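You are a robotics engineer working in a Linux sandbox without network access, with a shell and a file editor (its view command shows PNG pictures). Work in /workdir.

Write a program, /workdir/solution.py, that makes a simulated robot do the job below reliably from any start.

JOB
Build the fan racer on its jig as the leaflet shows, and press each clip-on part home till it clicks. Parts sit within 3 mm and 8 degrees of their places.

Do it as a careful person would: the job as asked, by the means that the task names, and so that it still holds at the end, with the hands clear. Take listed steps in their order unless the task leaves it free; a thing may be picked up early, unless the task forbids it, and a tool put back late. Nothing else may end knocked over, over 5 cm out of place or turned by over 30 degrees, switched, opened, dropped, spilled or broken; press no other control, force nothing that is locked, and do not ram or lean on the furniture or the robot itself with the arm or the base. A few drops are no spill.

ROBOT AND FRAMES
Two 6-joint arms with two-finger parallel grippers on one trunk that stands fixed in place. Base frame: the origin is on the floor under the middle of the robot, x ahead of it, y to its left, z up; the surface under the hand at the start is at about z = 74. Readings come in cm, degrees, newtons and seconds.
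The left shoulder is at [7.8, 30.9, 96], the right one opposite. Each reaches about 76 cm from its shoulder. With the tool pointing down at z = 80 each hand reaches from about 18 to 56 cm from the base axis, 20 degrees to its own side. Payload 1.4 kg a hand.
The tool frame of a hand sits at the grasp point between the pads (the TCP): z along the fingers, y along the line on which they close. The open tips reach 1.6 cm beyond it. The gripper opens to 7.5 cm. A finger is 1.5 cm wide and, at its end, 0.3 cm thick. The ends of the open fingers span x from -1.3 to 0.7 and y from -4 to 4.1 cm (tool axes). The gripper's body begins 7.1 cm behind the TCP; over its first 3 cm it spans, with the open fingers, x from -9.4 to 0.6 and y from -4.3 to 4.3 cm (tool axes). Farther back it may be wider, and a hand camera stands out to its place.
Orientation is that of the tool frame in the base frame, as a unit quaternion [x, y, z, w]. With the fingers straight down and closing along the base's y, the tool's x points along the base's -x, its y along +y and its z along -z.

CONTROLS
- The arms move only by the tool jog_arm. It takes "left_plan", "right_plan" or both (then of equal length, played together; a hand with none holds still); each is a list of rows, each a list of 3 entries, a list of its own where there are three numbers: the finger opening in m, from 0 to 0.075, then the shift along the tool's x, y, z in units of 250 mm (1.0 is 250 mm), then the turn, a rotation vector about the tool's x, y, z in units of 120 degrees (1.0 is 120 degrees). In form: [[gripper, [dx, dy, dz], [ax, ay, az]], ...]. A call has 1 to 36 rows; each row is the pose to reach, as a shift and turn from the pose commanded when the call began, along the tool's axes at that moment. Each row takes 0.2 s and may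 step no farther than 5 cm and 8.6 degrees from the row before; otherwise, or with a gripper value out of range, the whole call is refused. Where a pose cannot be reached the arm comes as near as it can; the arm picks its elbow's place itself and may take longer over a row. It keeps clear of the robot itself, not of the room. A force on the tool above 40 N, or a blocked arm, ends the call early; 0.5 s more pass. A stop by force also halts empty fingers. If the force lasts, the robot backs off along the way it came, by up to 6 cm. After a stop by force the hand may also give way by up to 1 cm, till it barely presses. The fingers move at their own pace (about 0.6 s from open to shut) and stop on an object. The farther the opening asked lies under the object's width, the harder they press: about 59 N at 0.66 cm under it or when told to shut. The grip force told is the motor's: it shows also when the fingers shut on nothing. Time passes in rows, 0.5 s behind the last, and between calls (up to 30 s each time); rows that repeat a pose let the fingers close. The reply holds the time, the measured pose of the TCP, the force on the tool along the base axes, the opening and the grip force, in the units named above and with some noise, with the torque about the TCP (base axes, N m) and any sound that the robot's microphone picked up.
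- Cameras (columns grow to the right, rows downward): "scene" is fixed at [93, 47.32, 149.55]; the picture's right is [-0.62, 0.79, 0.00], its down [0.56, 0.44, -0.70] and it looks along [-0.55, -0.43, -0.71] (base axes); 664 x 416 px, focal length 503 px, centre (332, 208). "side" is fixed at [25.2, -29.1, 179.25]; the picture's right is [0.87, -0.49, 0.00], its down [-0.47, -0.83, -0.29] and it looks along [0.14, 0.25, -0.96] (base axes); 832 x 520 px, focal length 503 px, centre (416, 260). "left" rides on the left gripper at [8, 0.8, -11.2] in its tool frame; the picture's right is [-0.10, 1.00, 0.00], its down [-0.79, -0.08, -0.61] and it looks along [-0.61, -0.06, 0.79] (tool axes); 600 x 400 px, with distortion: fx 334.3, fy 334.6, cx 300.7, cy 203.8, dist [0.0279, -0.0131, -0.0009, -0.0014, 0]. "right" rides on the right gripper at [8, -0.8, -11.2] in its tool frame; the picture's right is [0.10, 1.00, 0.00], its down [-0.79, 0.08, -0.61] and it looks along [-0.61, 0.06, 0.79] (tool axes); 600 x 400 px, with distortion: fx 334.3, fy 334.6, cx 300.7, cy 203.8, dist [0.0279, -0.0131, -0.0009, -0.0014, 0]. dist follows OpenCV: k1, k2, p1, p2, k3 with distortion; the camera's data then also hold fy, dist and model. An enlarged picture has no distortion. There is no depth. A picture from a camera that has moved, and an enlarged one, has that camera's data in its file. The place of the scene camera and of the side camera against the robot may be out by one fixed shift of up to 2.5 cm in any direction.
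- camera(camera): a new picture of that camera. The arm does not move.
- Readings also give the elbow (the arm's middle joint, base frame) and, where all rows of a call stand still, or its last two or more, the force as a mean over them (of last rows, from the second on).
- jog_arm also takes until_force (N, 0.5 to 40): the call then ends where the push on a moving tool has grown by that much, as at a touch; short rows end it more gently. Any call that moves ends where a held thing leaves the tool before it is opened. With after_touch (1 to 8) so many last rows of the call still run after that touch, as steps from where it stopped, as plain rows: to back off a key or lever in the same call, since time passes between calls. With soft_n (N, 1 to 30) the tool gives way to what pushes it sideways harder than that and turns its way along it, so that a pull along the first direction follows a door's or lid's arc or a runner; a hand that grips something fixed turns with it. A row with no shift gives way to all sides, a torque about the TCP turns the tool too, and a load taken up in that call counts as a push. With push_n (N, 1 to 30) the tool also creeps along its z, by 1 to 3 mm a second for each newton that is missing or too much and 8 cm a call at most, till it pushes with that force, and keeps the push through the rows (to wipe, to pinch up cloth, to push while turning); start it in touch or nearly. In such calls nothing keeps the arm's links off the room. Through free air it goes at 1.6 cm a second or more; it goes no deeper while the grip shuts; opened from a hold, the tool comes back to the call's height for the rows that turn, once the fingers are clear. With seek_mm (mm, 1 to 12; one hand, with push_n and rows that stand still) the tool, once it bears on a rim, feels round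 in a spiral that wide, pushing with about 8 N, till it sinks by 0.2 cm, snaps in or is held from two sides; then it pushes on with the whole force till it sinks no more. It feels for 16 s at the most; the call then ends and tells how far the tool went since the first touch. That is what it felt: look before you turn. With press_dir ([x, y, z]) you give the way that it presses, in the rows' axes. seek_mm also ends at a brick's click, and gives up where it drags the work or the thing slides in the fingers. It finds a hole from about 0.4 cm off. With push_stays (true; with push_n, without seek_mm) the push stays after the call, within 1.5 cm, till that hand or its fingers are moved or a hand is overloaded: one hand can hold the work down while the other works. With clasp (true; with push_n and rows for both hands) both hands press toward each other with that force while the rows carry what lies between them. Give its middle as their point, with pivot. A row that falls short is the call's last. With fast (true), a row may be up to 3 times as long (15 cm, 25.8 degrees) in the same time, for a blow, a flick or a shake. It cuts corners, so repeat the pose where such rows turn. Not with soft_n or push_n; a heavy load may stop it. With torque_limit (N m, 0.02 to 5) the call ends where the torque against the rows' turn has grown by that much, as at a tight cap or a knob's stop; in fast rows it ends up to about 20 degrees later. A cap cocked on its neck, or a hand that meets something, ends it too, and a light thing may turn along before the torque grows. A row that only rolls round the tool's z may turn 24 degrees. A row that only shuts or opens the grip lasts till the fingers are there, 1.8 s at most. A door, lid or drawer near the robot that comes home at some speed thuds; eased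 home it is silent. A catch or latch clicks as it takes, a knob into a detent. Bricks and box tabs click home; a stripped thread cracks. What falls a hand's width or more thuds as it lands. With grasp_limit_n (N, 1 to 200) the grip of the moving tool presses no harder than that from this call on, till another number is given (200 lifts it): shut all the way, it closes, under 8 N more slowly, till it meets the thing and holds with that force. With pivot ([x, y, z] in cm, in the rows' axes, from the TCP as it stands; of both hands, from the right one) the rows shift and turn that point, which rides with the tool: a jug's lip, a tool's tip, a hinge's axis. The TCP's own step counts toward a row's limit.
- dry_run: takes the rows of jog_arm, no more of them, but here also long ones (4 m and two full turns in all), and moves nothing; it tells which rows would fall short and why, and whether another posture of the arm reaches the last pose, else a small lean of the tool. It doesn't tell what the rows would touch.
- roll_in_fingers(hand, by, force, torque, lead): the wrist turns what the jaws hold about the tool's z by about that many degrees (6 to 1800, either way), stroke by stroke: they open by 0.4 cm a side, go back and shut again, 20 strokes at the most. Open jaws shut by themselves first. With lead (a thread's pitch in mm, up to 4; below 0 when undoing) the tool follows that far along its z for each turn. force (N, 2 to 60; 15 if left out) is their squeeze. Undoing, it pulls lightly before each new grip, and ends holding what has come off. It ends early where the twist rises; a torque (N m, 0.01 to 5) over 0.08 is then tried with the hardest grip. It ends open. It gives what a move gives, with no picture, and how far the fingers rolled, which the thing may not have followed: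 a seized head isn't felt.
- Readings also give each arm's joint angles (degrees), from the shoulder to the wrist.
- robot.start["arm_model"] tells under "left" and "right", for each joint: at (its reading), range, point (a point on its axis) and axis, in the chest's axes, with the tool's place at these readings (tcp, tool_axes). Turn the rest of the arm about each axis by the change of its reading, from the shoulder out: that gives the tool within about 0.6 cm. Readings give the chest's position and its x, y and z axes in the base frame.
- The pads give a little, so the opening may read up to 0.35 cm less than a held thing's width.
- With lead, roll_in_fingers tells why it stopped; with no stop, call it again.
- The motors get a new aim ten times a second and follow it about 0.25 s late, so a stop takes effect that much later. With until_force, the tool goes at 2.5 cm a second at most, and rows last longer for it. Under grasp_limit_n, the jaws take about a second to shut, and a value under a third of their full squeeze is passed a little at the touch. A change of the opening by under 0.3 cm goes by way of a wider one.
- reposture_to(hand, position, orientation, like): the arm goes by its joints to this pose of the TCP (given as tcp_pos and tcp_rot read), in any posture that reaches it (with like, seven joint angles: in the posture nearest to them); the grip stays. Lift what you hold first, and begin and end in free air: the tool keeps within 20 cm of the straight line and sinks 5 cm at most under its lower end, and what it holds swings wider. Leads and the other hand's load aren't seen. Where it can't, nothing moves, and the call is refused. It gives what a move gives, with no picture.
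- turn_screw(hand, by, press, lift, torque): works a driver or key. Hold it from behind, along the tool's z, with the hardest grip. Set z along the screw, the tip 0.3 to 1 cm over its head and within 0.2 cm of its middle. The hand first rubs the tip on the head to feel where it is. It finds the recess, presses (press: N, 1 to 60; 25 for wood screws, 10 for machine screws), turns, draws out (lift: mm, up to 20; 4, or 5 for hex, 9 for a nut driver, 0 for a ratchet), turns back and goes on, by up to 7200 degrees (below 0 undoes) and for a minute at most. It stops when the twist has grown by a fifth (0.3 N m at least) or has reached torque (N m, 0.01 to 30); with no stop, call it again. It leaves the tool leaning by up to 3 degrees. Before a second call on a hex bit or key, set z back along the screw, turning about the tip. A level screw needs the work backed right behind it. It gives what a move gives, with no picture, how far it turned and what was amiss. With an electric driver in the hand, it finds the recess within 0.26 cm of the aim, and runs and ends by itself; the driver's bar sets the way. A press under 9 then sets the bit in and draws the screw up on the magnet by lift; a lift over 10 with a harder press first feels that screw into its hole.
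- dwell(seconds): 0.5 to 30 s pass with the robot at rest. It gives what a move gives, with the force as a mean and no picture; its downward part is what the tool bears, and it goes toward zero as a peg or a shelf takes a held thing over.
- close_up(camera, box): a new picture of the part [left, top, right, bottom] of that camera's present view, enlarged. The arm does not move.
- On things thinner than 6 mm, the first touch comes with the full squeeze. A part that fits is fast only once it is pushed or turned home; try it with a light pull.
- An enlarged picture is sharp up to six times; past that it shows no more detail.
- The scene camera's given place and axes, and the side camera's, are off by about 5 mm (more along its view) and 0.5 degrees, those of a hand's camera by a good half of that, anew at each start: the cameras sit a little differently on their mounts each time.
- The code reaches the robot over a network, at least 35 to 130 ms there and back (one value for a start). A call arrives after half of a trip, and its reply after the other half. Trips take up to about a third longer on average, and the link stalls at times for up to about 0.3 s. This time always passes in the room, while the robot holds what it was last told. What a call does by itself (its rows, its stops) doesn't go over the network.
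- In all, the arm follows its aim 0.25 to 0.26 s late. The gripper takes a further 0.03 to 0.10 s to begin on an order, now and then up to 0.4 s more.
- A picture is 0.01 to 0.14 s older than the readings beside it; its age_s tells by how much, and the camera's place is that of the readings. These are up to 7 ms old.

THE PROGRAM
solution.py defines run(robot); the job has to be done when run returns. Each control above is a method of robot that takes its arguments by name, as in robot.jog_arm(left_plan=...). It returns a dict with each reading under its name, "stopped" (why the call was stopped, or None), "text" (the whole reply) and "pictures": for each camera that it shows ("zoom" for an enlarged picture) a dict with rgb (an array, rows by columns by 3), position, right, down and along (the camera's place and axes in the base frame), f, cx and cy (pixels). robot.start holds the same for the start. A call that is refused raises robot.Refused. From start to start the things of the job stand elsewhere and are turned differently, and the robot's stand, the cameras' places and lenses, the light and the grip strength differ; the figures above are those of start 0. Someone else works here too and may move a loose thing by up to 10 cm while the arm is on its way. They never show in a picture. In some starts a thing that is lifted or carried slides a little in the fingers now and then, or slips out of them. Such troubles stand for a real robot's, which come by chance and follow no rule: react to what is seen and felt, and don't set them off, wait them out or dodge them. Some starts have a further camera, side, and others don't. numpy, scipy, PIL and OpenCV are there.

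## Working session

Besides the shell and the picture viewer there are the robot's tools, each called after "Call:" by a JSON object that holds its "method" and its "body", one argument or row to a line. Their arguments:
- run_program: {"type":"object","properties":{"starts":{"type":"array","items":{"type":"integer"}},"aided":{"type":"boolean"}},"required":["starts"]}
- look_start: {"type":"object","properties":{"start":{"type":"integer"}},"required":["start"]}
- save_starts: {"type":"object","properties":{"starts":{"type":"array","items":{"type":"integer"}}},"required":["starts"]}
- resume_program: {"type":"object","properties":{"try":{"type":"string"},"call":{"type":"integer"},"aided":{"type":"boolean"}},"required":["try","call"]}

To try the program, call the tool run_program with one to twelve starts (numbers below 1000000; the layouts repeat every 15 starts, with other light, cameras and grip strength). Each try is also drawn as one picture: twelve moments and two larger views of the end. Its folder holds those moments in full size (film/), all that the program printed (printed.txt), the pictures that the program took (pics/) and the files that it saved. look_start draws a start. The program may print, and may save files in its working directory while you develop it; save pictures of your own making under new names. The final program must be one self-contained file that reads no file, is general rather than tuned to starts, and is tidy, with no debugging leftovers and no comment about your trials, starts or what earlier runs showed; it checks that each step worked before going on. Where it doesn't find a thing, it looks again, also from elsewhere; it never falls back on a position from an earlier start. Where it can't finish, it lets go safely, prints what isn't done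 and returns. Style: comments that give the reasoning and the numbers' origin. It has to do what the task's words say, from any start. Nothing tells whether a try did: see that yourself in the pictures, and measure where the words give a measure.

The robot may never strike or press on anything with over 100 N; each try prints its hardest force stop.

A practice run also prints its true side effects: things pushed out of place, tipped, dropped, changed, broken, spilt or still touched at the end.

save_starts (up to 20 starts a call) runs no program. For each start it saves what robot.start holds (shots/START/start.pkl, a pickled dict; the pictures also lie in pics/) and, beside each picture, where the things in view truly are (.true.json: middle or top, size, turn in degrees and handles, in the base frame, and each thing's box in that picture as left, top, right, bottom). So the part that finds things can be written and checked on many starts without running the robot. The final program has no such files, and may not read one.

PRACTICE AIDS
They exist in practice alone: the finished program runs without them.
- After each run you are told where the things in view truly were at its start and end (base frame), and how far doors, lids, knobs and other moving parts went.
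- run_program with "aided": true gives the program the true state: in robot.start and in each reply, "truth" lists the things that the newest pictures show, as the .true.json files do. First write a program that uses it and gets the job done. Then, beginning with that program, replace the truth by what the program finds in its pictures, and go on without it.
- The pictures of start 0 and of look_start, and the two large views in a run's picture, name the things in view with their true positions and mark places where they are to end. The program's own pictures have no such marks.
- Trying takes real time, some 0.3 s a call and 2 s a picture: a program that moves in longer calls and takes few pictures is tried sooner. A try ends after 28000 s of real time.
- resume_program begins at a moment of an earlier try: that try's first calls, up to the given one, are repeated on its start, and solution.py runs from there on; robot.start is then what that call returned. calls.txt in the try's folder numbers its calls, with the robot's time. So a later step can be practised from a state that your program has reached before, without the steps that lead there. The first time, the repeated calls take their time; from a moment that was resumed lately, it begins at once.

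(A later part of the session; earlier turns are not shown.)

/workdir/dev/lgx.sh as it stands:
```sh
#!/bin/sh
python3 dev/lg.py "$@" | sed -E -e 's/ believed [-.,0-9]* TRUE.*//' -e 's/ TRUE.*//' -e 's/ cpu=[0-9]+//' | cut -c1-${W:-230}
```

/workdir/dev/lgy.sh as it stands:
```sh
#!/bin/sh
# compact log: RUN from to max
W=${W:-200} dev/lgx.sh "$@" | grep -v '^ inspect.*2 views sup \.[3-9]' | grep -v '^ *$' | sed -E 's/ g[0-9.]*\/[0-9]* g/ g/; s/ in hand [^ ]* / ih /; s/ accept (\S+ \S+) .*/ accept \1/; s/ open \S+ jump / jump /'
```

```bash
cd /workdir; cat src/c_fit.py
```

```text
# ---------------------------------------------------------------------------------------------
# Measuring: the edges of the models are fitted to the edges in the pictures.
# ---------------------------------------------------------------------------------------------
class Node:
    """An unknown pose, with what is believed about it before any picture is looked at."""

    def __init__(self, T, cm=None, degrees=None, spread=None):
        self.T, self.prior = T.copy(), T.copy()
        self.free = cm is not None or spread is not None
        if cm is not None:
            spread = np.diag(np.r_[rad(np.ones(3) * degrees), np.ones(3) * cm] ** 2)
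        self.spread = spread if self.free else np.zeros((6, 6))
        self.firmness = np.linalg.inv(spread) if self.free else None


class Thing:
    """A model at a pose. Only things with a weight have their edges measured; all of them hide others."""

    def __init__(self, shape, node, weight=1.0, lines=None):
        self.shape, self.weight, self.lines = shape, weight, lines
        self.node = node if isinstance(node, Node) else Node(node)


def camera_pose(picture):
    u, _, v = np.linalg.svd(np.array([picture["right"], picture["down"], picture["along"]], float).T)
    return pose(u @ v, picture["position"])


def tones(rgb):
    """Two hues and the brightness as logarithms, so that light and colour cast only add to them."""
    r, g, b = np.moveaxis(np.log(np.asarray(rgb, np.float32) + 8), -1, 0)
    return np.stack([r - g, b - g, (r + g + b) / 3], -1)


class View:
    """A picture without distortion, the node of its camera, and the fingers that stand in its way."""

    def __init__(self, picture, eye, tint=(0, 0, 0), hand=None):
        rgb = np.ascontiguousarray(picture["rgb"][..., :3])
        self.f, self.centre = float(picture["f"]), np.array([picture["cx"], picture["cy"]], float)
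        if picture.get("dist") is not None:
            K = np.array([[self.f, 0, self.centre[0] - 0.5], [0, self.f, self.centre[1] - 0.5], [0, 0, 1]])
            raw = K.copy()
            raw[1, 1] = picture.get("fy", self.f)
            rgb = cv2.undistort(rgb, raw, np.array(picture["dist"], float), None, K)
        self.rgb = cv2.GaussianBlur(rgb.astype(np.float32), (0, 0), 0.7)
        self.size = np.array(rgb.shape[1::-1])
        self.eye, self.tint, self.hand = eye, np.array(tint, float), hand

    def pixels(self, points):
        inside = apply(inv(self.eye.T), points)
        return inside[..., :2] / np.maximum(inside[..., 2:], 1e-3) * self.f + self.centre

    def rays(self, pixels):
        flat = (np.asarray(pixels, float) - self.centre) / self.f
        return unit(np.concatenate([flat, np.ones(flat.shape[:-1] + (1,))], -1)) @ self.eye.T[:3, :3].T

    def grid(self, cell):
        return np.stack(np.meshgrid(*((np.arange(n // cell) + 0.5) * cell for n in self.size)), -1)

    def holds(self, pixels, margin=0):
        return ((pixels > margin) & (pixels < self.size - margin)).all(-1)

    def colours(self, pixels):
        where = np.asarray(pixels - 0.5, np.float32).reshape(len(pixels), -1, 2)
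        found = cv2.remap(self.rgb, where, None, cv2.INTER_LINEAR, borderMode=cv2.BORDER_REPLICATE)
        return found.reshape(pixels.shape[:-1] + (3,))

    def solids(self, things):
        found = [(t.shape, t.node.T) for t in things]
        return found + [(self.hand[0], self.eye.T @ self.hand[1])] if self.hand else found


def model_edges(thing, origin):
    """The outlines and creases of a thing as seen from origin: their ends, the way out of the
    solid, whether each is an outline, whether it is smooth, its rounding and how far it is trusted."""
    T, found = thing.node.T, []
    o = (origin - T[:3, 3]) @ T[:3, :3]
    for piece in thing.shape:
        if not piece.trust:
            continue
        a, b = piece.normals[piece.sides[:, 0]], piece.normals[piece.sides[:, 1]]
        to = o - piece.ends[:, 0]
        front_a, front_b = (a * to).sum(1) > 0, (b * to).sum(1) > 0
        outline = front_a != front_b
        crease = front_a & front_b & ((a * b).sum(1) < 0.8) & (not piece.smooth)     # it bends by over 37 degrees
        keep = outline | crease
        ends, outline, mean = piece.ends[keep], outline[keep], unit(a + b)[keep]
        across = unit(np.cross(ends[:, 1] - ends[:, 0], to[keep]))
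        across *= np.where((across * mean).sum(1) < 0, -1, 1)[:, None]
        ends = ends + piece.rounding * np.where(outline[:, None], across, mean)[:, None]
        found.append(np.c_[ends.reshape(-1, 6), across, outline,
                           np.full((len(ends), 3), (piece.smooth, piece.rounding, piece.trust))])
    found = np.vstack(found) if found else np.zeros((0, 13))
    ends, out = apply(T, found[:, :6].reshape(-1, 2, 3)), found[:, 6:9] @ T[:3, :3].T
    return ends, out, *(found[:, 9:11].T > 0), *found[:, 11:].T


def spaced(view, ends, spacing):
    """Points about spacing pixels apart on those parts of some segments that lie in the view, and
    the segment of each."""
    inside = apply(inv(view.eye.T), ends)
    low, high = np.zeros(len(ends)), np.ones(len(ends))
    (left, top), (right, bottom) = (4 - view.centre) / view.f, (view.size - 4 - view.centre) / view.f
    for wall in ((1, 0, -left), (-1, 0, right), (0, 1, -top), (0, -1, bottom)):
        a, b = (inside @ wall).T
        cut = a / np.where(np.abs(a - b) < 1e-9, 1e-9, a - b)
        low, high = np.where(a < 0, np.maximum(low, cut), low), np.where(b < 0, np.minimum(high, cut), high)
        high[(a < 0) & (b < 0)] = -1
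    cuts = np.c_[low, np.maximum(low, high)]
    tips = inside[:, :1] + cuts[..., None] * (inside[:, 1:] - inside[:, :1])
    depth = np.maximum(tips[..., 2], 1e-3)
    length = norm(np.diff(tips[..., :2] / depth[..., None], axis=1)[:, 0], axis=1) * view.f
    golden = np.arange(len(ends)) * 0.618 % 1      # short segments take turns at getting a point
    counts = np.where(high > low, np.minimum(length / spacing + golden, 40), 0).astype(int)
    which = np.repeat(np.arange(len(ends)), counts)
    s = (np.arange(len(which)) - np.repeat(np.cumsum(counts) - counts, counts) + 0.5) / counts[which]
    s = s * depth[which, 0] / (s * depth[which, 0] + (1 - s) * depth[which, 1])     # evenly in the picture
    s = cuts[which, 0] + s * (cuts[which, 1] - cuts[which, 0])
    return ends[which, 0] + s[:, None] * (ends[which, 1] - ends[which, 0]), which


class Marks:
    """Points on the visible edges (or printed lines) of one thing in one view, and where they are found."""

    def __init__(self, view, things, thing, spacing, printed=False):
        self.view, self.thing, self.printed = view, thing, printed
        origin, T = view.eye.T[:3, 3], thing.node.T
        if printed:
            ends = apply(T, thing.lines)
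            out, outline = np.cross(ends[:, 1] - ends[:, 0], EZ), np.zeros(len(ends), bool)
            smooth, rounding, trust = outline, np.zeros(len(ends)), np.ones(len(ends))
        else:
            ends, out, outline, smooth, rounding, trust = model_edges(thing, origin)
        points, which = spaced(view, ends, spacing)
        self.count = len(points)
        if not self.count:
            return
        far = norm(points - origin, axis=1)
        pixels = view.pixels(points)
        along = unit(view.pixels(points + 0.01 * unit(ends[which, 1] - ends[which, 0])) - pixels)
        across = along[:, ::-1] * (1, -1)
        across *= np.where(((view.pixels(points + 0.01 * unit(out[which])) - pixels) * across).sum(1) < 0, -1, 1)[:, None]
        # A ray to each side tells whether the edge is in sight and which colours meet there.
        side = (1.5 + 0.5 * rounding[which] * view.f / far)[:, None] * across
        side = side * 4 if printed else side
        solids, me = view.solids(things), things.index(thing)
        hits = cast(origin, view.rays(np.vstack([pixels - side, pixels + side])), solids)
        reach, who, paint, normal = (h.reshape(2, self.count, *h.shape[1:]) for h in hits)
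        slack = 0.25 + 8 * norm(side, axis=1) * far / view.f
        keep = (who[0] == me) & (np.abs(reach[0] - far) < slack) & (reach[1] > far - slack)
        keep &= (who[1] == me) | (outline[which] & (reach[1] > far - 0.3))
        keep &= (paint[1] != HIDDEN) & (paint[0] != HIDDEN)
        if printed:
            keep &= (paint == MAT).all(0)
        else:
            keep &= (paint[0] != paint[1]) | (((normal[0] * normal[1]).sum(1) < 0.85) & ~smooth[which])
        self.count = int(keep.sum())
        self.points, self.across = apply(inv(T), points[keep]), across[keep]
        self.paint, self.lit = paint[:, keep], normal[:, keep, 2]
        self.scale = view.f / far[keep]
        # The points of one edge err together, so a long edge counts for less than their number.
        crowd = np.bincount(which[keep], minlength=1)[which[keep]] * spacing / self.scale
        self.trust = trust[which[keep]] * thing.weight * spacing / self.scale / np.sqrt(0.3 * np.maximum(crowd, 0.3))
        self.trust = np.minimum(self.trust, thing.weight) * np.where(self.paint[0] == self.paint[1], 0.4, 1)

    def search(self, reach):
        """Finds the likeliest edge within reach pixels across each point."""
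        view = self.view
        self.pixels = view.pixels(apply(self.thing.node.T, self.points))
        steps = np.arange(-reach - 4, reach + 5)
        grid = self.pixels[:, None] + steps[:, None] * self.across[:, None]
        along = (self.across[:, ::-1] * (1, -1))[:, None]
        rgb = sum(view.colours(grid + k * along) for k in (-2, 0, 2)) / 3
        tone = tones(rgb) - view.tint
        at = lambda a, k: a[:, 3 + k:len(steps) - 3 + k]
        if self.printed:
            light = tone[..., 2]
            strength = at(light, 0) - (at(light, -3) + at(light, 3)) / 2
            ridge = at(light, 0) - np.maximum(at(light, -3), at(light, 3))
            hue = ((at(tone, 3) + at(tone, -3))[..., :2] / 2 - TONES[MAT, :2]) / 0.2
            score = np.clip(ridge / 0.06, 0, 1) * np.exp(-0.5 * (hue ** 2).sum(-1))
        else:
            inner, outer = (at(tone, -2) + at(tone, -3)) / 2, (at(tone, 2) + at(tone, 3)) / 2
            strength = norm(at(rgb, 1) - at(rgb, -1), axis=-1) / (at(rgb, 0).mean(-1) + 25) ** 0.5
            want, play = TONES[self.paint][:, :, None], PLAY[self.paint][:, :, None]
            same = (self.paint[0] == self.paint[1])[:, None, None]
            step = want[0] - want[1] + 0.4 * (self.lit[0] - self.lit[1])[:, None, None] * EZ
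            bleed = 0.2 * norm(step[..., :2], axis=-1, keepdims=True)     # a bright paint tints its neighbour
            miss = ((inner - outer - step) / (np.hypot(*play) * np.where(same, (1, 1, 0.7), 1) + bleed)) ** 2
            for seen, k in ((inner, 0), (outer, 1)):
                miss[..., :2] += 0.5 * ((seen - want[k])[..., :2] / (np.hypot(play[k][..., :2], 0.06) + bleed)) ** 2
            score = strength ** 2 / (strength ** 2 + 0.6) / (1 + miss.sum(-1) / 6) ** 3
        before, here, after = strength[:, :-2], strength[:, 1:-1], strength[:, 2:]
        score = score[:, 1:-1] * ((here >= before) & (here > after)) * view.holds(grid[:, 4:-4], 3)
        best = (score / (1 + (steps[4:-4] / reach) ** 2)).argmax(1)
        before, here, after, self.score = (a[np.arange(self.count), best] for a in (before, here, after, score))
        self.offset = steps[4:-4][best] + 0.5 * (after - before) / np.maximum(2 * here - before - after, 1e-6)
        self.score = np.minimum(self.score / 0.5, 1)

    def errors(self):
        """How far the found edges lie from the model's (pixels), and how that changes as a point moves."""
        view, points = self.view, apply(self.thing.node.T, self.points)
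        inside = apply(inv(view.eye.T), points)
        error = self.offset - ((view.pixels(points) - self.pixels) * self.across).sum(1)
        slope = np.c_[self.across, -(self.across * inside[:, :2]).sum(1) / inside[:, 2]] * view.f / inside[:, 2:]
        return error, slope @ view.eye.T[:3, :3].T, points

    def noise(self):
        """An edge is found to about half a pixel, and the models are right to about 0.15 mm."""
        return np.hypot(0.45, 0.015 * self.scale)


class Tie:
    """The belief that one node (a held part) keeps the pose relative in the frame of another (a camera)."""

    def __init__(self, carrier, rider, relative, spread):
        self.carrier, self.rider, self.relative, self.firmness = carrier, rider, relative, np.linalg.inv(spread)

    def terms(self):
        R, arm = self.carrier.T[:3, :3], self.rider.T[:3, 3] - self.carrier.T[:3, 3]
        by_rider = np.kron(np.eye(2), R.T)
        by_carrier = -by_rider @ np.block([[np.eye(3), np.zeros((3, 3))], [-skew(arm), np.eye(3)]])
        return gap(inv(self.carrier.T) @ self.rider.T, self.relative), by_carrier, by_rider


class Fit:
    """Fits all free nodes of some views and things at once, searching ever closer (reaches, in cm at
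    the thing) to where the last round left the edges."""

    def __init__(self, views, things, reaches=(0.5, 0.25, 0.12, 0.06), tie=None, spacing=7):
        nodes = [v.eye for v in views] + [t.node for t in things] + ([tie.carrier, tie.rider] if tie else [])
        self.nodes = [n for n in dict.fromkeys(nodes) if n.free]
        self.tie = tie
        for reach in reaches:
            self.marks = []
            for view, thing in product(views, things):
                if thing.weight and (view.eye.free or thing.node.free or not self.nodes):
                    sparse = spacing if thing.node.free else 2 * spacing
                    self.marks.append(Marks(view, things, thing, sparse))
                    if thing.lines is not None and reach < 1.6:     # farther off, one line passes for the next
                        self.marks.append(Marks(view, things, thing, sparse, printed=True))
            self.marks = [m for m in self.marks if m.count]
            for m in self.marks:
                m.reach = int(np.clip(reach * np.median(m.scale), 3, 60))
                m.search(m.reach)
            for narrowing in (1, 0.5, 0.25, 0.15):
                self.improve(narrowing)

    def span(self, node):
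        k = 6 * self.nodes.index(node)
        return slice(k, k + 6)

    def improve(self, narrowing):
        """One Gauss-Newton step, in which edges that are far off count for little."""
        n = 6 * len(self.nodes)
        H, g = np.zeros((n, n)), np.zeros(n)
        for node in self.nodes:
            H[self.span(node), self.span(node)] += node.firmness
            g[self.span(node)] += node.firmness @ gap(node.prior, node.T)
        for m in self.marks:
            error, slope, points = m.errors()
            noise = m.noise()
            m.agreed = m.score / (1 + (error / np.maximum(2.5 * noise, narrowing * m.reach)) ** 2) ** 2
            J = np.zeros((m.count, n))
            for node, sign in ((m.thing.node, 1), (m.view.eye, -1)):
                if node.free:
                    J[:, self.span(node)] += sign * np.c_[np.cross(points - node.T[:3, 3], slope), slope]
            weighted = J.T * (m.agreed * m.trust / noise ** 2)
            H, g = H + weighted @ J, g + weighted @ error
        if self.tie:
            error, J = self.tie_terms()
            H, g = H + J.T @ self.tie.firmness @ J, g - J.T @ self.tie.firmness @ error
        self.spread = np.linalg.inv(H)
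        step = self.spread @ g
        for node in self.nodes:
            node.T = nudged(node.T, step[self.span(node)])
            node.spread = self.spread[self.span(node), self.span(node)]

    def tie_terms(self):
        error, by_carrier, by_rider = self.tie.terms()
        J = np.zeros((6, 6 * len(self.nodes)))
        for node, by in ((self.tie.carrier, by_carrier), (self.tie.rider, by_rider)):
            if node.free:
                J[:, self.span(node)] = by
        return error, J

    def support(self, thing=None, view=None, printed=False):
        """The share of the expected edges that was found in its place, how many were expected, and their weight."""
        chosen = [m for m in self.marks
                  if thing in (None, m.thing) and view in (None, m.view) and m.printed == printed]
        total = sum(m.trust.sum() for m in chosen)
        return sum((m.agreed * m.trust).sum() for m in chosen) / max(total, 1e-6), sum(m.count for m in chosen), total


def mat_tint(view, things):
    """The colour cast and exposure of a view: how far the mat in it lies from its usual tone."""
    grid = view.grid(20).reshape(-1, 2)
    on_mat = cast(view.eye.T[:3, 3], view.rays(grid), view.solids(things))[2] == MAT
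    found = tones(view.colours(grid[on_mat])) - TONES[MAT] if on_mat.sum() > 25 else view.tint[None]
    green = found[:, 0] < np.percentile(found[:, 0], 15) + 0.12     # whatever else may be there is redder
    return np.median(found[green], 0)


def paint_likes(rgb, tint):
    """For each pixel, how like each paint it is. The tails are heavy because of sheen and reflections.
    Where only the red is overexposed, it may truly be up to a half stronger."""
    def likes(colours):
        tone, weights = (tones(colours) - tint).astype(np.float32), PLAY ** -2
        terms = np.concatenate([tone ** 2, tone, np.ones_like(tone[..., :1])], -1)
        miss = terms @ np.c_[weights, -2 * weights * TONES, (weights * TONES ** 2).sum(1)].T.astype(np.float32)
        return (1 + miss / 8) ** -5.5 / PLAY.prod(1).astype(np.float32)

    like, clipped = likes(rgb), (rgb[..., 0] > 245) & (rgb[..., 1] < 205)
    like[clipped] = np.max([likes(rgb[clipped] * (more, 1, 1)) for more in (1, 1.15, 1.3, 1.5)], 0)
    return like


def paint_odds(rgb, tint):
    """For each pixel, how likely each of the plain paints is."""
    like = paint_likes(rgb, tint)
    like[..., [HIDDEN, CHROME, PRINT, HOLE]] = 0
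    return like / like.sum(-1, keepdims=True)


def align_roughly(view, things, rng):
    """Moves a camera, within what is believed of it, to where the colours of its picture agree best with
    the things. The edge fit takes over from there."""
    eye, cell = view.eye, view.size[0] / 100
    columns, rows = np.meshgrid(*(np.arange(cell / 2, n, cell) for n in view.size))
    rays = view.rays(np.c_[columns.ravel(), rows.ravel()])
    reach, who, paint, _ = cast(eye.T[:3, 3], rays, view.solids(things))
    painted = paint.reshape(rows.shape).astype(np.float32)
    hidden = cv2.dilate((painted == HIDDEN).astype(np.uint8), np.ones((3, 3))) > 0
    kernel = np.ones((9, 9))
    border = (cv2.dilate(painted, kernel) != cv2.erode(painted, kernel)) & ~hidden & (painted >= 0)
    chosen = rng.permutation(np.flatnonzero(border))[:1500]
    if len(chosen) < 50:
        return
    points, paint = eye.T[:3, 3] + rays[chosen] * reach[chosen, None], paint[chosen]
    weight = np.bincount(paint)[paint] ** -0.4      # small patches tell more than their size
    odds = paint_odds(cv2.resize(view.rgb, None, fx=2 / cell, fy=2 / cell, interpolation=cv2.INTER_AREA), view.tint)
    for alike in ([WOOD, BOARD, LABEL, BRASS], [WHITE, LABEL, STEEL], [BLACK, STEEL], [ORANGE, COPPER]):
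        odds[..., alike] = np.maximum(odds[..., alike], 0.7 * odds[..., alike].sum(-1, keepdims=True))
    odds[..., [CHROME, PRINT]] = odds[..., [MAT, BLUE]]
    blind = cv2.resize(hidden.astype(np.uint8), odds.shape[1::-1], interpolation=cv2.INTER_NEAREST) > 0
    odds[blind] = 0.4
    mean, spread, firmness = np.zeros(6), 2 * eye.spread, np.linalg.inv(eye.spread)
    for blur in (3, 2.5, 2, 1.5, 1, 1):
        soft = cv2.copyMakeBorder(cv2.GaussianBlur(odds.astype(np.float32), (0, 0), blur), 1, 1, 1, 1, cv2.BORDER_CONSTANT)
        soft[[0, -1]] = soft[:, [0, -1]] = 0.4
        twists = rng.multivariate_normal(mean, spread, 400)
        turns = Rotation.from_rotvec(twists[:, :3]).as_matrix() @ eye.T[:3, :3]
        inside = (points - eye.T[:3, 3] - twists[:, None, 3:]) @ turns
        at = (inside[..., :2] / np.maximum(inside[..., 2:], 1e-3) * view.f + view.centre) * 2 / cell + 1
        at = np.clip(at, 0, np.array(soft.shape[1::-1]) - 1).astype(int)
        score = soft[at[..., 1], at[..., 0], paint] @ weight / weight.sum()
        best = twists[np.argsort(0.001 * (twists @ firmness * twists).sum(1) - score)[:30]]
        mean, spread = best.mean(0), 1.3 * np.cov(best.T) + 0.003 * eye.spread
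    eye.T = nudged(eye.T, mean)
```

```bash
cd /workdir; cat src/e_plan.py; cat dev/t50.py; cat dev/dbg.py
```

```text
# ---------------------------------------------------------------------------------------------
# Planning: where there is room for the gripper, and how a part gets from where it lies to its seat.
# ---------------------------------------------------------------------------------------------
def finger_points():
    """Points on the fingers' edges and faces at an opening of 0, and how much of a further opening each
    goes along with. Near the tips they lie so close that no wall of the kit passes between them. A finger's
    hollow back is taken as filled."""
    points = []
    for depth in (0, 0.25, 0.5, 0.8, 1.1, 1.4, 1.8, 2.2, 2.7, 3.2, 3.8, 4.4, 5.1, 5.8, 6.6):
        back, inner, outer = (np.interp(depth, TIP - FINGER[::step, 0], FINGER[::step, k]) for k, step in ((1, 1), (2, 1), (3, 2)))
        points += [(x, inner, TIP - depth, 0) for x in np.linspace(back, 0.6, 2 if depth else 4)]
        points += [(x, outer, TIP - depth, 1) for x in np.linspace(back, 0.6, 3 if depth else 4)]
        points += [(x, 0.7 * outer, TIP - depth, 0.2) for x in np.linspace(back, 0.6, 2 if depth else 4) if depth < 1]
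    points = np.vstack([np.array(points) * (1, s, 1, 1) for s in BOTH])
    return points[:, :3], points[:, 3]


def bulk_points():
    """Points on the gripper's body, the wrist behind it, and the camera with its rod."""
    body = [(x, y, z) for x, y, z in product(np.linspace(-9.4, 0.7, 7), np.linspace(-4.8, 4.8, 7), (-6.9, -9, -11))
            if z > -7 or x in (-9.4, 0.7) or abs(y) > 4.7]
    wrist = [(4.5 * np.cos(a) - WRIST_TO_TCP[0], 4.5 * np.sin(a), z) for a in np.arange(10) * np.pi / 5 for z in (-14, -17, -21)]
    camera = [(8.3 + x, y, z - 11.5) for x, z in ((1.5, 0), (0, 1.5), (-1.5, 0), (0, -1.5)) for y in (-1.8, 0, 1.8)]
    return np.array(body + wrist + camera + [(x, 0, -11) for x in (2, 3.5, 5)])


FINGER_POINTS, OUTER = finger_points()
BULK_POINTS = bulk_points()
SIGHT_POINTS = np.linspace((1.5, 0, -1), (7, 0, -9.5), 16)       # from near the fingertips to the camera, whose view is to be free


class Space:
    """A map of the heights of some things in hundredths of a cm, kept once for each of some margins around them."""
    CELL, XS, YS = 0.1, np.arange(5, 90, 0.1), np.arange(-66, 66, 0.1)
    MARGINS = np.array([0, 0.1, 0.2, 0.3, 0.5, 0.9, 2.0])

    def __init__(self, solids):
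        top = np.zeros((len(self.XS), len(self.YS)), np.float32)
        for shape, T in solids:
            np.maximum(top, skyline(shape, T, self.XS, self.YS), out=top)
        self.layers = [np.round(100 * top).astype(np.int16)]
        for more in np.diff(self.MARGINS):
            disc = cv2.getStructuringElement(cv2.MORPH_ELLIPSE, (2 * round(more / self.CELL) + 1,) * 2)
            self.layers.append(cv2.dilate(self.layers[-1], disc) + np.int16(round(60 * more)))

    def cells(self, points):
        rows, columns = (np.clip((points[..., k] - line[0]) / self.CELL + 0.5, 0, len(line) - 1).astype(np.int32)
                         for k, line in enumerate((self.XS, self.YS)))
        return rows * len(self.YS) + columns

    def height(self, points, layer=0):
        return self.layers[layer].take(self.cells(points)) / np.float32(100)

    def clearance(self, points, layer):
        """How high the lowest of each set of points is over that layer."""
        return (points[..., 2] - self.height(points, layer)).min(-1)

    def level(self, points, layers):
        """How many of these layers each set of points is above."""
        cells, left, count = self.cells(points), np.arange(len(points)), np.zeros(len(points), int)
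        for layer in layers:
            left = left[(100 * points[left, :, 2] > self.layers[layer].take(cells[left])).all(-1)]
            count[left] += 1
        return count


def gripper_points(tools, widths, spare):
    """The points of the fingers, from where they hold to spare outside that, and of the bulk, at some tool poses."""
    tools = tools.astype(np.float32)
    fingers = np.tile(FINGER_POINTS.astype(np.float32), (len(tools), 1, 1))
    fingers[..., 1] += np.sign(FINGER_POINTS[:, 1]) * (np.reshape(widths, (-1, 1)) / 2 + spare * OUTER)
    return [p @ tools[:, :3, :3].swapaxes(1, 2) + tools[:, None, :3, 3] for p in (fingers, BULK_POINTS.astype(np.float32))]


def stance_costs(arm, space, tools, widths, spare, away):
    """What speaks against each of some tool poses (inf where it can't be taken). The fingers must have room
    to open by spare, and the tool to stand off by away (in the world's axes)."""
    costs, widths = np.full(len(tools), np.inf), np.broadcast_to(widths, len(tools))
    chosen = np.flatnonzero(tools[:, 2, 2] < 0)
    off = tools[chosen].copy()
    off[:, :3, 3] += np.broadcast_to(away, (len(tools), 3))[chosen]
    joints, joints_off = arm.flex.angles(tools[chosen]), arm.flex.angles(off)
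    joints, joints_off = (j - arm.flex.values[:6] for j in (joints, joints_off))
    left = np.minimum(leeway(joints), leeway(joints_off) + 2)
    wrist = tools[chosen, :3, 3] - tools[chosen, :3, :3] @ WRIST_TO_TCP
    fine = (left > 2) & (wrist[:, 1] * SIDES[arm.side] > -18)       # farther over, it would meet the other arm
    for T in arm.barred:
        fine &= (norm(tools[chosen, :3, 3] - T[:3, 3], axis=1) > 7) | ((tools[chosen, :3, :3] * T[:3, :3]).sum((1, 2)) < 2.95)
    near = fine & (tools[chosen, 0, 3] < 42)
    fine[near] = np.minimum(own_room(arm.side, joints[near]), own_room(arm.side, joints_off[near])) > 0
    chosen, left, elbow = chosen[fine], left[fine], joints[fine, 2]
    # The pose may yet have to be corrected by some degrees, a stretched arm is hard to steer, and a leaning
    # tool gives its camera a grazing view.
    costs[chosen] = 1.5 * np.exp(-(left - 2) / 5) + 2.5 * np.exp(-(elbow - 35) / 12)
    costs[chosen] += 3 * (1 + tools[chosen, 2, 2]) + 4 * np.maximum(-tools[chosen, 2, 0] - 0.5, 0)
    for some in np.array_split(chosen, len(chosen) // 500 + 1):
        fingers, bulk = gripper_points(tools[some], widths[some], spare)
        costs[some] += np.array([np.inf, 7, 3.5, 1.5, 0.5, 0])[space.level(fingers, range(5))]
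        costs[some] += np.array([np.inf, 4, 1, 0])[space.level(bulk, (4, 5, 6))]
        costs[some] += 5 * (space.clearance(SIGHT_POINTS @ tools[some, :3, :3].swapaxes(1, 2) + tools[some, None, :3, 3], 0) < 0)
    return costs


def pinch_grasps(pieces, frame, low, high, slack, dislike):
    """All grasps on the two faces of a part that lie at the heights low and high in some frame: for each
    the tool's pose in the part's frame, the middle of the pads' touch, the width, its weakness and its family."""
    cell, corners = 0.1, apply(frame, pieces.hull)
    us, vs = (np.arange(c.min() - 2.45, c.max() + 2.5, cell) for c in corners.T[:2])
    top, bottom = skyline(pieces, frame, us, vs), -skyline(pieces, np.diag([1, 1, -1, 1]) @ frame, us, vs)
    faces = ((np.abs(top - high) < slack) & (np.abs(bottom - low) < slack)).astype(np.float32)
    blocked = ((top > high + 0.07) | (bottom < low - 0.07)).astype(np.float32)
    grid = np.stack(np.meshgrid(us, vs, indexing="ij"), -1)
    offsets = np.stack(np.mgrid[-70:71, -70:71], -1) * cell
    total = lambda image, mask: cv2.filter2D(image, -1, mask.astype(np.float32), borderType=cv2.BORDER_CONSTANT)
    found = []
    for angle, flip in product(rad(np.arange(0, 360, 6)), BOTH):
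        z = np.array([np.cos(angle), np.sin(angle), 0])
        R = np.array([np.cross(flip * EZ, z), flip * EZ, z]).T
        x, depth = offsets @ R[:2, 0], -offsets @ z[:2]
        outline = lambda grown: (depth > -grown) & (x < 0.6 + grown) & (x > -0.58 - 0.9 * depth - 1.3 * grown)
        pad = (outline(-0.15) & (x > -0.9) & (depth < 2.6))[42:-42, 42:-42]
        count = total(faces, pad)
        good = (count > 3.5) & (total(blocked, outline(0.15)) + total(faces, outline(0) & (depth > 3.2)) < 0.5)
        for step in range(2, 9):
            rows, columns = (step * k for k in np.nonzero(good[::step, ::step]))
            if len(rows) <= 70:
                break
        count = count[rows, columns]
        u, v, squares = (total(faces * np.float32(g), pad)[rows, columns] / count for g in (grid[..., 0], grid[..., 1], (grid ** 2).sum(-1)))
        # A wide patch of touch keeps the part from turning between the pads, and a large one forgives a miss.
        # One that lies only along the pads' rims may squirt the part away.
        weakness = 0.6 / np.sqrt(np.maximum(squares - u * u - v * v, 0.004)) + 0.4 / (cell * np.sqrt(count)) + dislike
        weakness += 4 * np.exp(-total(faces, pad & outline(-0.4)[42:-42, 42:-42])[rows, columns] / 3)
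        for tip, middle, weak in zip(grid[rows, columns], zip(u, v), weakness):
            tool = pose(R, np.r_[tip, (low + high) / 2] - TIP * z)
            if ((corners - tool[:3, 3]) @ z).min() > -6:        # nothing reaches the gripper's body
                found.append((inv(frame) @ tool, apply(inv(frame), (*middle, (low + high) / 2)), high - low, weak, angle + 7 * flip + 20 * high))
    return found


def propeller_grasps():
    """The propeller has no two faces to pinch. It is held at three points of its rim: one finger on a blade's
    tip, the other across the two other blades, for which the fingers lean till their slanting edges lie nearly flat.
    On its post they reach well under the blades; should it lie on the mat, they can only skim that."""
    found = []
    for way, tilt, heel, weakness in [(way, tilt, -0.1, 2) for way in BOTH for tilt in (36, 40, 44)] + [(1, 42, 0.1, 6), (1, 43, 0.12, 6)]:
        frame = turn(EZ, 8 - 2 * way)       # its x runs from the one finger to the other
        z = np.array([0, way * np.sin(rad(tilt)), -np.cos(rad(tilt))])
        x = np.array([0, way * np.cos(rad(tilt)), np.sin(rad(tilt))])
        rise = 4.2 * np.tan(rad(48 - tilt))
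        corner = np.array([-0.6, 1.98 * way, heel if heel > 0 else min(heel, (0.5 if way > 0 else -0.1) - rise)])
        tool = pose(np.array([x, np.cross(z, x), z]).T, corner + 0.58 * x - TIP * z)
        found.append((frame @ tool, np.array([0, 0, 0.5]), 5.5, weakness, 100 * way + tilt))
    return found


def touches(shape, axes):
    """The poses, with some given axes in a shape's frame, in which the shut fingertips come down on its top;
    the points that they touch; and what speaks against each: a slope or a brink, and a lever to tip it."""
    line, spots = np.arange(-14, 14, 0.05), np.arange(-2.4, 2.5, 0.2)
    top, cross = np.maximum(skyline(shape, np.eye(4), line, line), -20), cv2.getStructuringElement(cv2.MORPH_CROSS, (3, 3))
    tips = np.vstack([list(product(np.linspace(-0.58, 0.6, 9), np.linspace(-0.3, 0.3, 5), [TIP])), FINGER_POINTS]) - TIP * EZ
    found = [(np.zeros((0, 4, 4)), np.zeros((0, 3)), np.zeros(0))]
    for R in axes:
        points = (tips @ R.T).astype(np.float32)
        rows, columns = (np.round((spots[:, None] + points[:, k] - line[0]) / 0.05).astype(int) for k in (0, 1))
        lifts = top[rows[:, None], columns] - points[:, 2]
        lift = lifts.max(-1)
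        middles, bearing = np.dstack([*np.meshgrid(spots, spots, indexing="ij"), lift]), lifts > lift[..., None] - 0.04
        touched = middles + bearing.astype(np.float32) @ points / bearing.sum(-1, keepdims=True)
        doubt = 12 * np.maximum(cv2.dilate(lift, cross) - lift, lift - cv2.erode(lift, cross)) + 1.5 * norm(touched[..., :2], axis=-1)
        good = (doubt < 7) & (lift > 0)
        tools = np.tile(pose(R), (good.sum(), 1, 1))
        tools[:, :3, 3] = middles[good] - TIP * R[:, 2]
        found.append((tools, touched[good], doubt[good]))
    return [np.concatenate(column) for column in zip(*found)]


class Grasps:
    """The grasps of one kind of part, as arrays."""

    def __init__(self, kind):
        found = [grasp for pinch in KINDS[kind].pinches for grasp in pinch_grasps(FELT_SHAPES[kind], *pinch)] or propeller_grasps()
        self.tool, self.touch, self.width, self.weakness, family = (np.array(column, float) for column in zip(*found))
        self.family, self.alike = np.unique(family, return_inverse=True)[1], KINDS[kind].alike

    def blame(self, number):
        """A grasp that has failed would fail again, and so would those that come from within 15 degrees of it."""
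        axes = (self.alike @ self.tool[number])[:, :3]
        like = (self.tool[:, :3, 2] @ axes[..., 2].T > 0.965) & (np.abs(self.tool[:, :3, 1] @ axes[..., 1].T) > 0.9)
        self.weakness += 2 * like.any(1)

    def best(self, costs, count):
        """The cheapest few grasps of each family, i.e. of each way to come at a pair of faces."""
        order = np.lexsort((costs, self.family))
        rank = np.arange(len(order)) - np.searchsorted(self.family[order], self.family[order])
        return order[(rank < count) & np.isfinite(costs[order])]


def resting(shape, down):
    """The direction in a shape that ends up pointing down when it is let go with this one down."""
    planes = ConvexHull(shape.hull).equations
    weights = shape.skin[2].sum(0)
    depths = -planes @ np.r_[weights @ shape.skin[0] / weights.sum(), 1]
    for _ in range(12):     # it tips onto the facet that is under its middle, again and again
        down = planes[(planes[:, :3] @ down / depths).argmax(), :3]
    return down


def stances(arm, space, poses, alike, tools, widths, spare, away=None):
    """For each pose of a part and each grasp: the cost, and the number of the part's best look-alike.
    The tool stands off by away, or else 4 cm back."""
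    frames, costs = (poses[:, None] @ alike).reshape(-1, 1, 4, 4), []
    for some in np.array_split(frames, min(len(frames) * len(tools) // 10000 + 1, len(frames))):
        world = (some @ tools).reshape(-1, 4, 4)
        off = 4 * world[:, :3, :3] @ BACK if away is None else away
        costs.append(stance_costs(arm, space, world, np.broadcast_to(widths, (len(some), len(tools))).ravel(), spare, off))
    costs = np.concatenate(costs).reshape(len(poses), len(alike), len(tools))
    return costs.min(1), costs.argmin(1)


class Route:
    """The ways of one part to its seat. Where no grasp suits both the place where it lies and the seat,
    it is set down on the mat in between, turned or righted, and taken anew by either hand.
    With some points to keep from, it is only to be put aside. With askew, it is gripped as if it lay turned
    by that much, and the fingers, opened wider, are left to turn it their way."""
    DETOUR, TAKING_SPARE, PUTTING_SPARE = 4.0, 0.3, 0.15

    def __init__(self, arms, space, mat, part, grasps, seat, keep_from=(), askew=None):
        self.arms, self.space, self.mat, self.part, self.seat, self.keep_from = arms, space, mat, part, seat, keep_from
        self.kind, self.grasps, self.askew = KINDS[part.kind], grasps, askew
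        self.lying, self.spare = (part.node.T, self.TAKING_SPARE) if askew is None else (part.node.T @ askew, 0.7)
        g = self.grasps
        self.taking = {arm: self.takes(arm, self.lying[None], g.tool, g.width, self.spare)[0][0] + g.weakness for arm in arms}
        self.seating = {arm: self.seats(arm, g.tool, g.width, g.touch)[0] + g.weakness for arm in arms}
        self.few = np.unique(np.concatenate([g.best(c, 1) for c in (g.weakness, *self.taking.values(), *self.seating.values())]))

    def takes(self, arm, poses, tools, widths, spare=TAKING_SPARE):
        return stances(arm, self.space, poses, self.kind.alike, tools, widths, spare)

    def puts(self, arm, poses, tools, widths):
        return stances(arm, self.space, poses, self.kind.alike, tools, widths, self.PUTTING_SPARE, 3 * EZ)

    def seats(self, arm, tools, widths, touches):
        """The cost of seating the part with each of some grasps, and its pose then. Where the fingers have no room to
        go all the way, any part can be let go 3 mm short and be pressed home afterwards. A part that is held off its
        middle tends to tip as it is pressed, and one that is held high is aimed badly."""
        kind = self.kind
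        endings = list(product(enumerate(kind.leans), ((0, 0), (kind.drop, 2) if kind.drop else (0.3, 8))))
        goals = np.array([self.seat @ lean for (_, lean), _ in endings])
        stops = goals @ [shift(0, 0, short) for _, (short, _) in endings]
        costs, spins = stances(arm, self.space, stops, kind.spins, tools, widths, self.PUTTING_SPARE, 3 * self.seat[:3, 2])
        costs += [[4 * (leant > 0) + dislike] for (leant, _), (_, dislike) in endings]
        leverage = norm(touches[:, :2], axis=1) * (0.6 if kind.clips else 0.2) + 0.15 * np.abs(touches[:, 2])
        return costs.min(0) + leverage, goals[costs.argmin(0)] @ kind.spins[np.choose(costs.argmin(0), spins)]

    def spots(self, count):
        """Some well spread places on the mat with room around them, as near as may be to both arms."""
        space, size = self.space, norm(self.part.shape.hull[:, :2], axis=1).max()
        free = cv2.distanceTransform((np.abs(space.layers[0] / 100 - MAT_Z) < 0.1).astype(np.uint8), cv2.DIST_L2, 5).ravel() * space.CELL
        places = apply(self.mat, [(x, y, 0) for x in np.arange(-13, 14) for y in np.arange(-34, 35)])
        room = free[space.cells(places)] - size
        merit = np.where(room > 0.8, np.minimum(room, 3.5) - 0.1 * np.abs(places[:, 0] - 40) - 0.05 * np.abs(places[:, 1]), -np.inf)
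        for point in self.keep_from:
            merit[norm(places - point, axis=1) < 13] = -np.inf
        found = []
        while len(found) < count and np.isfinite(merit.max()):
            found.append(places[merit.argmax()])
            merit[norm(places - found[-1], axis=1) < 7] = -np.inf
        return found

    def postures(self):
        """The ways for the part to lie in between, each with the ways to be let go so that it falls that way.
        One regrasp turns it by a quarter at most, so from its back it goes by way of a side."""
        shape, down = self.part.shape, -self.part.node.T[2, :3]
        if down[2] < -0.7:
            return [(np.eye(4), [np.eye(4)])]
        downs = [-EZ]
        for start in [down] + [s * axis for axis in (EX, EY) for s in BOTH if down[2] > 0.5]:
            if all(np.max(self.kind.alike[:, :3, :3] @ resting(shape, start) @ other) < 0.9 for other in downs):
                downs.append(resting(shape, start))
        found = []
        for side in downs:
            lying = pose(aligning(side, -EZ))
            leans = [turn(axis, 13 * s) @ lying for axis in (EX, EY) for s in BOTH
                     if resting(shape, -(turn(axis, 16 * s) @ lying)[2, :3]) @ side > 0.98]
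            found.append((lying, [lying] + leans * bool(side @ down < 0.7)))
        return found

    @cached_property
    def rests(self):
        """Poses to let the part go in, the cost of going on from each, and that of going by one with each of the few grasps."""
        hull, g, postures = self.part.shape.hull, self.grasps, self.postures()
        stand = lambda T: shift(0, 0, -apply(T, hull)[:, 2].min()) @ T
        lying, let_go, falls_to, risks = [], [], [], []
        for spot, (posture, leans) in product(self.spots(6 if len(postures) < 3 else 3), postures):
            for yaw in turns(EZ, 12)[:max(12 // ((posture @ self.kind.alike @ inv(posture))[:, 2, 2] > 0.99).sum(), 1)]:
                let_go += [shift(*spot) @ yaw @ stand(lean) for lean in leans]
                falls_to += [len(lying)] * len(leans)
                risks += [self.DETOUR] + [self.DETOUR + 2] * (len(leans) - 1)
                lying.append(shift(*spot) @ yaw @ stand(posture))
        lying, let_go = np.reshape(lying, (-1, 4, 4)), np.reshape(let_go, (-1, 4, 4))
        few = g.tool[self.few], g.width[self.few]
        taking = {arm: self.takes(arm, lying, *few)[0] + g.weakness[self.few] for arm in self.arms}
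        putting = {arm: self.puts(arm, let_go, *few)[0] for arm in self.arms}
        via = dict.fromkeys(self.arms, np.inf)
        for _ in range(len(postures) + 1):
            values = np.min([(taking[arm] + np.minimum(self.seating[arm][self.few], via[arm])).min(1) for arm in self.arms], 0)
            values = np.minimum(values, 60)[falls_to] + risks       # a dead end is still a place to put it
            via = {arm: (putting[arm] + values[:, None]).min(0, initial=np.inf) for arm in self.arms}
        return let_go, values, via

    @cached_property
    def start(self):
        """The best way to take the part up: the cost of the whole way, the arm and the grasp's number."""
        totals = {arm: self.taking[arm] + (np.inf if len(self.keep_from) else self.seating[arm]) for arm in self.arms}
        least = sum(min(c.min() for c in costs.values()) for costs in (self.taking, self.seating))
        if np.isfinite([c.min() for c in self.taking.values()]).any() and not min(c.min() for c in totals.values()) < least + self.DETOUR + 2:
            for arm, total in totals.items():
                total[self.few] = np.minimum(total[self.few], self.taking[arm][self.few] + self.rests[2][arm])
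        arm = min(totals, key=lambda a: totals[a].min())
        return totals[arm].min(), arm, totals[arm].argmin()

    @property
    def direct(self):
        cost, arm, number = self.start
        return np.isclose(cost, self.taking[arm][number] + self.seating[arm][number])

    @cached_property
    def facing(self):
        """The look-alike of the lying part that this grasp goes for."""
        _, arm, number = self.start
        return self.kind.alike[self.takes(arm, self.lying[None], self.grasps.tool[[number]], self.grasps.width[number], self.spare)[1].item()]

    @property
    def first_stance(self):
        return self.lying @ self.facing @ self.grasps.tool[self.start[2]]

    def goal(self, arm, tool, number, to_seat=True):
        """Where to bring the part when a grasp has the tool at this pose in it: its pose there, and whether
        that is the seat. None if there is no place for it."""
        g = self.grasps
        cost, seat = (a[0] for a in self.seats(arm, tool[None], g.width[number], g.touch[[number]]))
        cost = cost + g.weakness[number] if to_seat and not len(self.keep_from) else np.inf
        if not cost < min(c.min() for c in self.seating.values()) + self.DETOUR + 3:
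            let_go, values, _ = self.rests
            costs, alike = (a[:, 0] for a in self.puts(arm, let_go, tool[None], g.width[number]))
            if (costs + values).min(initial=np.inf) + 1 + self.DETOUR * self.part.detours < cost:
                best = (costs + values).argmin()
                return let_go[best] @ self.kind.alike[alike[best]], False
        return (seat, True) if np.isfinite(cost) else None
exec(open('dev/lib.py').read())
# finger calibration replay
def calpics(run):
    fs=sorted(glob.glob(f'runs/{run}/pics/*_zoom.json'))[:4]; out=[]
    for x in fs:
        d=json.load(open(x)); d['rgb']=cv2.imread(x[:-4]+'png')[...,::-1].copy(); out.append(d)
    return out
def nominal(sg): return camera_pose(dict(position=(8,.8*sg,-11.2),right=unit((-.1*sg,1,0)),down=unit((-.79,-.08*sg,-.61)),along=unit((-.61,-.06*sg,.79))))
if __name__=='__main__':
  ims=[]
  for run in sys.argv[1:]:
    s=int(run.split('start')[1]); M=matpose(s); fixed=[Thing(MAT_SHAPE,M,lines=MAT_LINES),Thing(CHASSIS_SHAPE,M@CHASSIS_ON_MAT)]
    for k,d in enumerate(calpics(run)):
        sg=-1 if k<2 else 1; e=nominal(sg)
        v=View(d,Node(camera_pose(d),1.2,4),np.zeros(3),(hand_model(7.5),inv(e))); v.tint=mat_tint(v,fixed)
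        align_roughly(v,fixed,rng); v.tint=mat_tint(v,fixed); Fit([v],fixed,(1.2,.7,.4,.2,.12)); v.eye=Node(v.eye.T); v.hand=None
        fingers=Thing(fingers_model(7.49,BLACK),Node(v.eye.T@inv(e),.25,.3))
        fit=Fit([v],fixed+[fingers],(.6,.35,.2,.1,.06),spacing=4)
        print(run,k,round(fit.support(fingers)[0],2),(inv(v.eye.T@inv(e))@fingers.node.T)[:3,3].round(2),deg(logr(inv(v.eye.T@inv(e))@fingers.node.T)).round(2))
        if len(ims)<4: ims.append(draw(v,fit,1.5,flip=True))
  mont(ims,2,900,600)

import pickle,traceback
np.set_printoptions(suppress=True,precision=2,linewidth=170)
def _draw(view,fit):
    im=np.ascontiguousarray(np.clip(view.rgb[...,::-1],0,255).astype(np.uint8))
    for m in (fit.marks if fit else []):
        if m.view is view:
            px=view.pixels(apply(m.thing.node.T,m.points))
            for p,a in zip(px,m.agreed):
                c=(0,255,0) if a>.4 else (0,255,255) if a>.1 else (0,0,255)
                cv2.circle(im,tuple(int(v) for v in np.round((p-.5)*8)),5,c,-1,cv2.LINE_AA,3)
    return np.ascontiguousarray(im[::-1,::-1]) if view.hand is not None else im
def _watch(self,fit,views,first=0):
    self.shots+=not first
    for k,v in enumerate(views): cv2.imwrite(f'w{self.shots:03d}_{k+first}.jpg',_draw(v,fit),[cv2.IMWRITE_JPEG_QUALITY,85])
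def LOG(*a,**k):
    with open('log.txt','a') as f: print(*a,file=f,**k)
Bench.watch,Bench.shots,Bench.log=_watch,0,staticmethod(LOG)
Bench.show=lambda self,g:"%.1f,%.1f,%.1f° %.2f,%.2f,%.2f"%(*deg(g[:3]),*g[3:])
_run=run
def run(robot):
    try: _run(robot)
    except Exception: LOG(traceback.format_exc()); print(traceback.format_exc()[-300:])
    LOG('END cpu',time.process_time())
# ---- dev abort
class Abort(BaseException): pass
LIMIT=[2600]
_getattr=Listener.__getattr__
def _ga(self,control):
    f=_getattr(self,control)
    def call(**a):
        r=f(**a)
        if 'truth' in r: TRUTH[:]=r['truth']
        if r.get('time',0)>LIMIT[0]: raise Abort()
        return r
    return call
TRUTH=[]
Listener.__getattr__=_ga
_run2=run
def run(robot):
    try: _run2(robot)
    except Abort: LOG('ABORT'); print('abort')
def truth(self,*names):
    out=[]
    for t in TRUTH:
        if any(n in t['name'] for n in names):
            out.append("%s %.2f,%.2f,%.2f t%s y%s"%(t['name'].split()[-1],*apply(inv(self.car),t['centre']),t['tilt'],t['yaw']))
    LOG(' TRUE',*out,sep=' | ')
def truth(self,*names):
    out=[]
    for t in TRUTH:
        p=apply(inv(self.car),t['centre'])
        if any(n in t['name'] for n in names) and abs(p[1])<6 and abs(p[0])<17:
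            out.append("%s %.2f,%.2f,%.2f t%s y%s"%(t['name'].split()[-1][:4],*p,t['tilt'],t['yaw']))
    if out: LOG(' TRUE',*out,sep=' | ')
_accept=Job.accept
def _acc(self,part,step):
    r=_accept(self,part,step); truth(self,*((part.kind[:5],) if not 10<step<14 else ('pylon','motor','clamp','prop'))); return r
Job.accept=_acc
```

```bash
cd /workdir; grep -h "END cpu" runs/029_*/log.txt | tr '\n' ' '; for s in 33 40 41 42 44 30 39 43; do echo "== $s"; W=900 dev/lgy.sh 029_start$s 13 14 6; done
```

```text
END cpu 165.898012999 END cpu 189.913151423 END cpu 93.565523351 END cpu 230.516550538 END cpu 113.164914917 END cpu 213.431310429 END cpu 182.987047392 END cpu 174.413520743 END cpu 173.783393309 END cpu 154.157780632 END cpu 190.153057432 END cpu 159.546987686 == 33
STEP 13 propeller t=1148
 gauge .43 -1.2,.1,.1° .05,-.18,.02 199
 aside guard
 take right cost 12.6 w 1.18/3.5 weak 1.4 tilt 18 [.68 .04 0] [.72 .05 0] g1.12/50 off .14 sup .45 ih -.03,.08,.13 206
== 40
STEP 13 propeller t=1095
 gauge .43 -.5,.1,.5° .04,-.17,.02 188
 aside guard
 take right cost 12.0 w 1.18/3.5 weak 1.4 tilt 6 [.64 .07 0] [.77 .06 0] g1.08/59 off .18 sup .70 ih .01,.32,.28 195
== 41
STEP 13 propeller t=1134
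 gauge .47 .2,.7,-.3° .04,-.19,.03 186
 aside guard
 take right cost 12.0 w 1.18/3.5 weak 1.4 tilt 18 [.65 .07 0] [.74 .09 0] g1.12/60 off .05 sup .62 ih .02,.07,.02 193
== 42
STEP 13 propeller t=930
 gauge .40 -.6,.3,-.3° -.06,-.18,.02 174
   (way short by 2.1)
 aside guard
== 44
STEP 13 propeller t=986
 gauge .38 -.9,.2,.5° .04,-.14,.03 174
 aside guard
 take right cost 11.3 w 1.18/3.5 weak 1.4 tilt 6 [.63 .08 0] [.64 .07 0] g1.1/54 off .11 sup .49 ih 0,.26,.17 181
== 30
STEP 13 propeller t=1106
 gauge .41 -1.3,.1,-.6° .02,-.17,.02 179
 aside guard
 take right cost 11.4 w 1.18/3.5 weak 1.4 tilt 6 [.62 .12 1] [.65 .11 0] g1.12/56 off .15 sup .54 ih 0,.16,.09 186
== 39
STEP 13 propeller t=1265
 gauge .42 .2,.2,.1° 0,-.01,.03 204
 aside guard
 take right cost 11.2 w 1.18/3.5 weak 1.3 tilt 6 [.75 .05 0] [.74 .02 0] g1.1/59 off .10 sup .70 ih .02,.02,-.03 211
== 43
STEP 13 propeller t=1163
 gauge .41 -.3,.2,-.4° .03,.06,.02 209
 aside guard
 take right cost 11.1 w 1.18/3.5 weak 1.3 tilt 6 [.76 .01 0] [.69 .01 0] g1.12/58 off .10 sup .76 ih 0,.11,-.26 216
```

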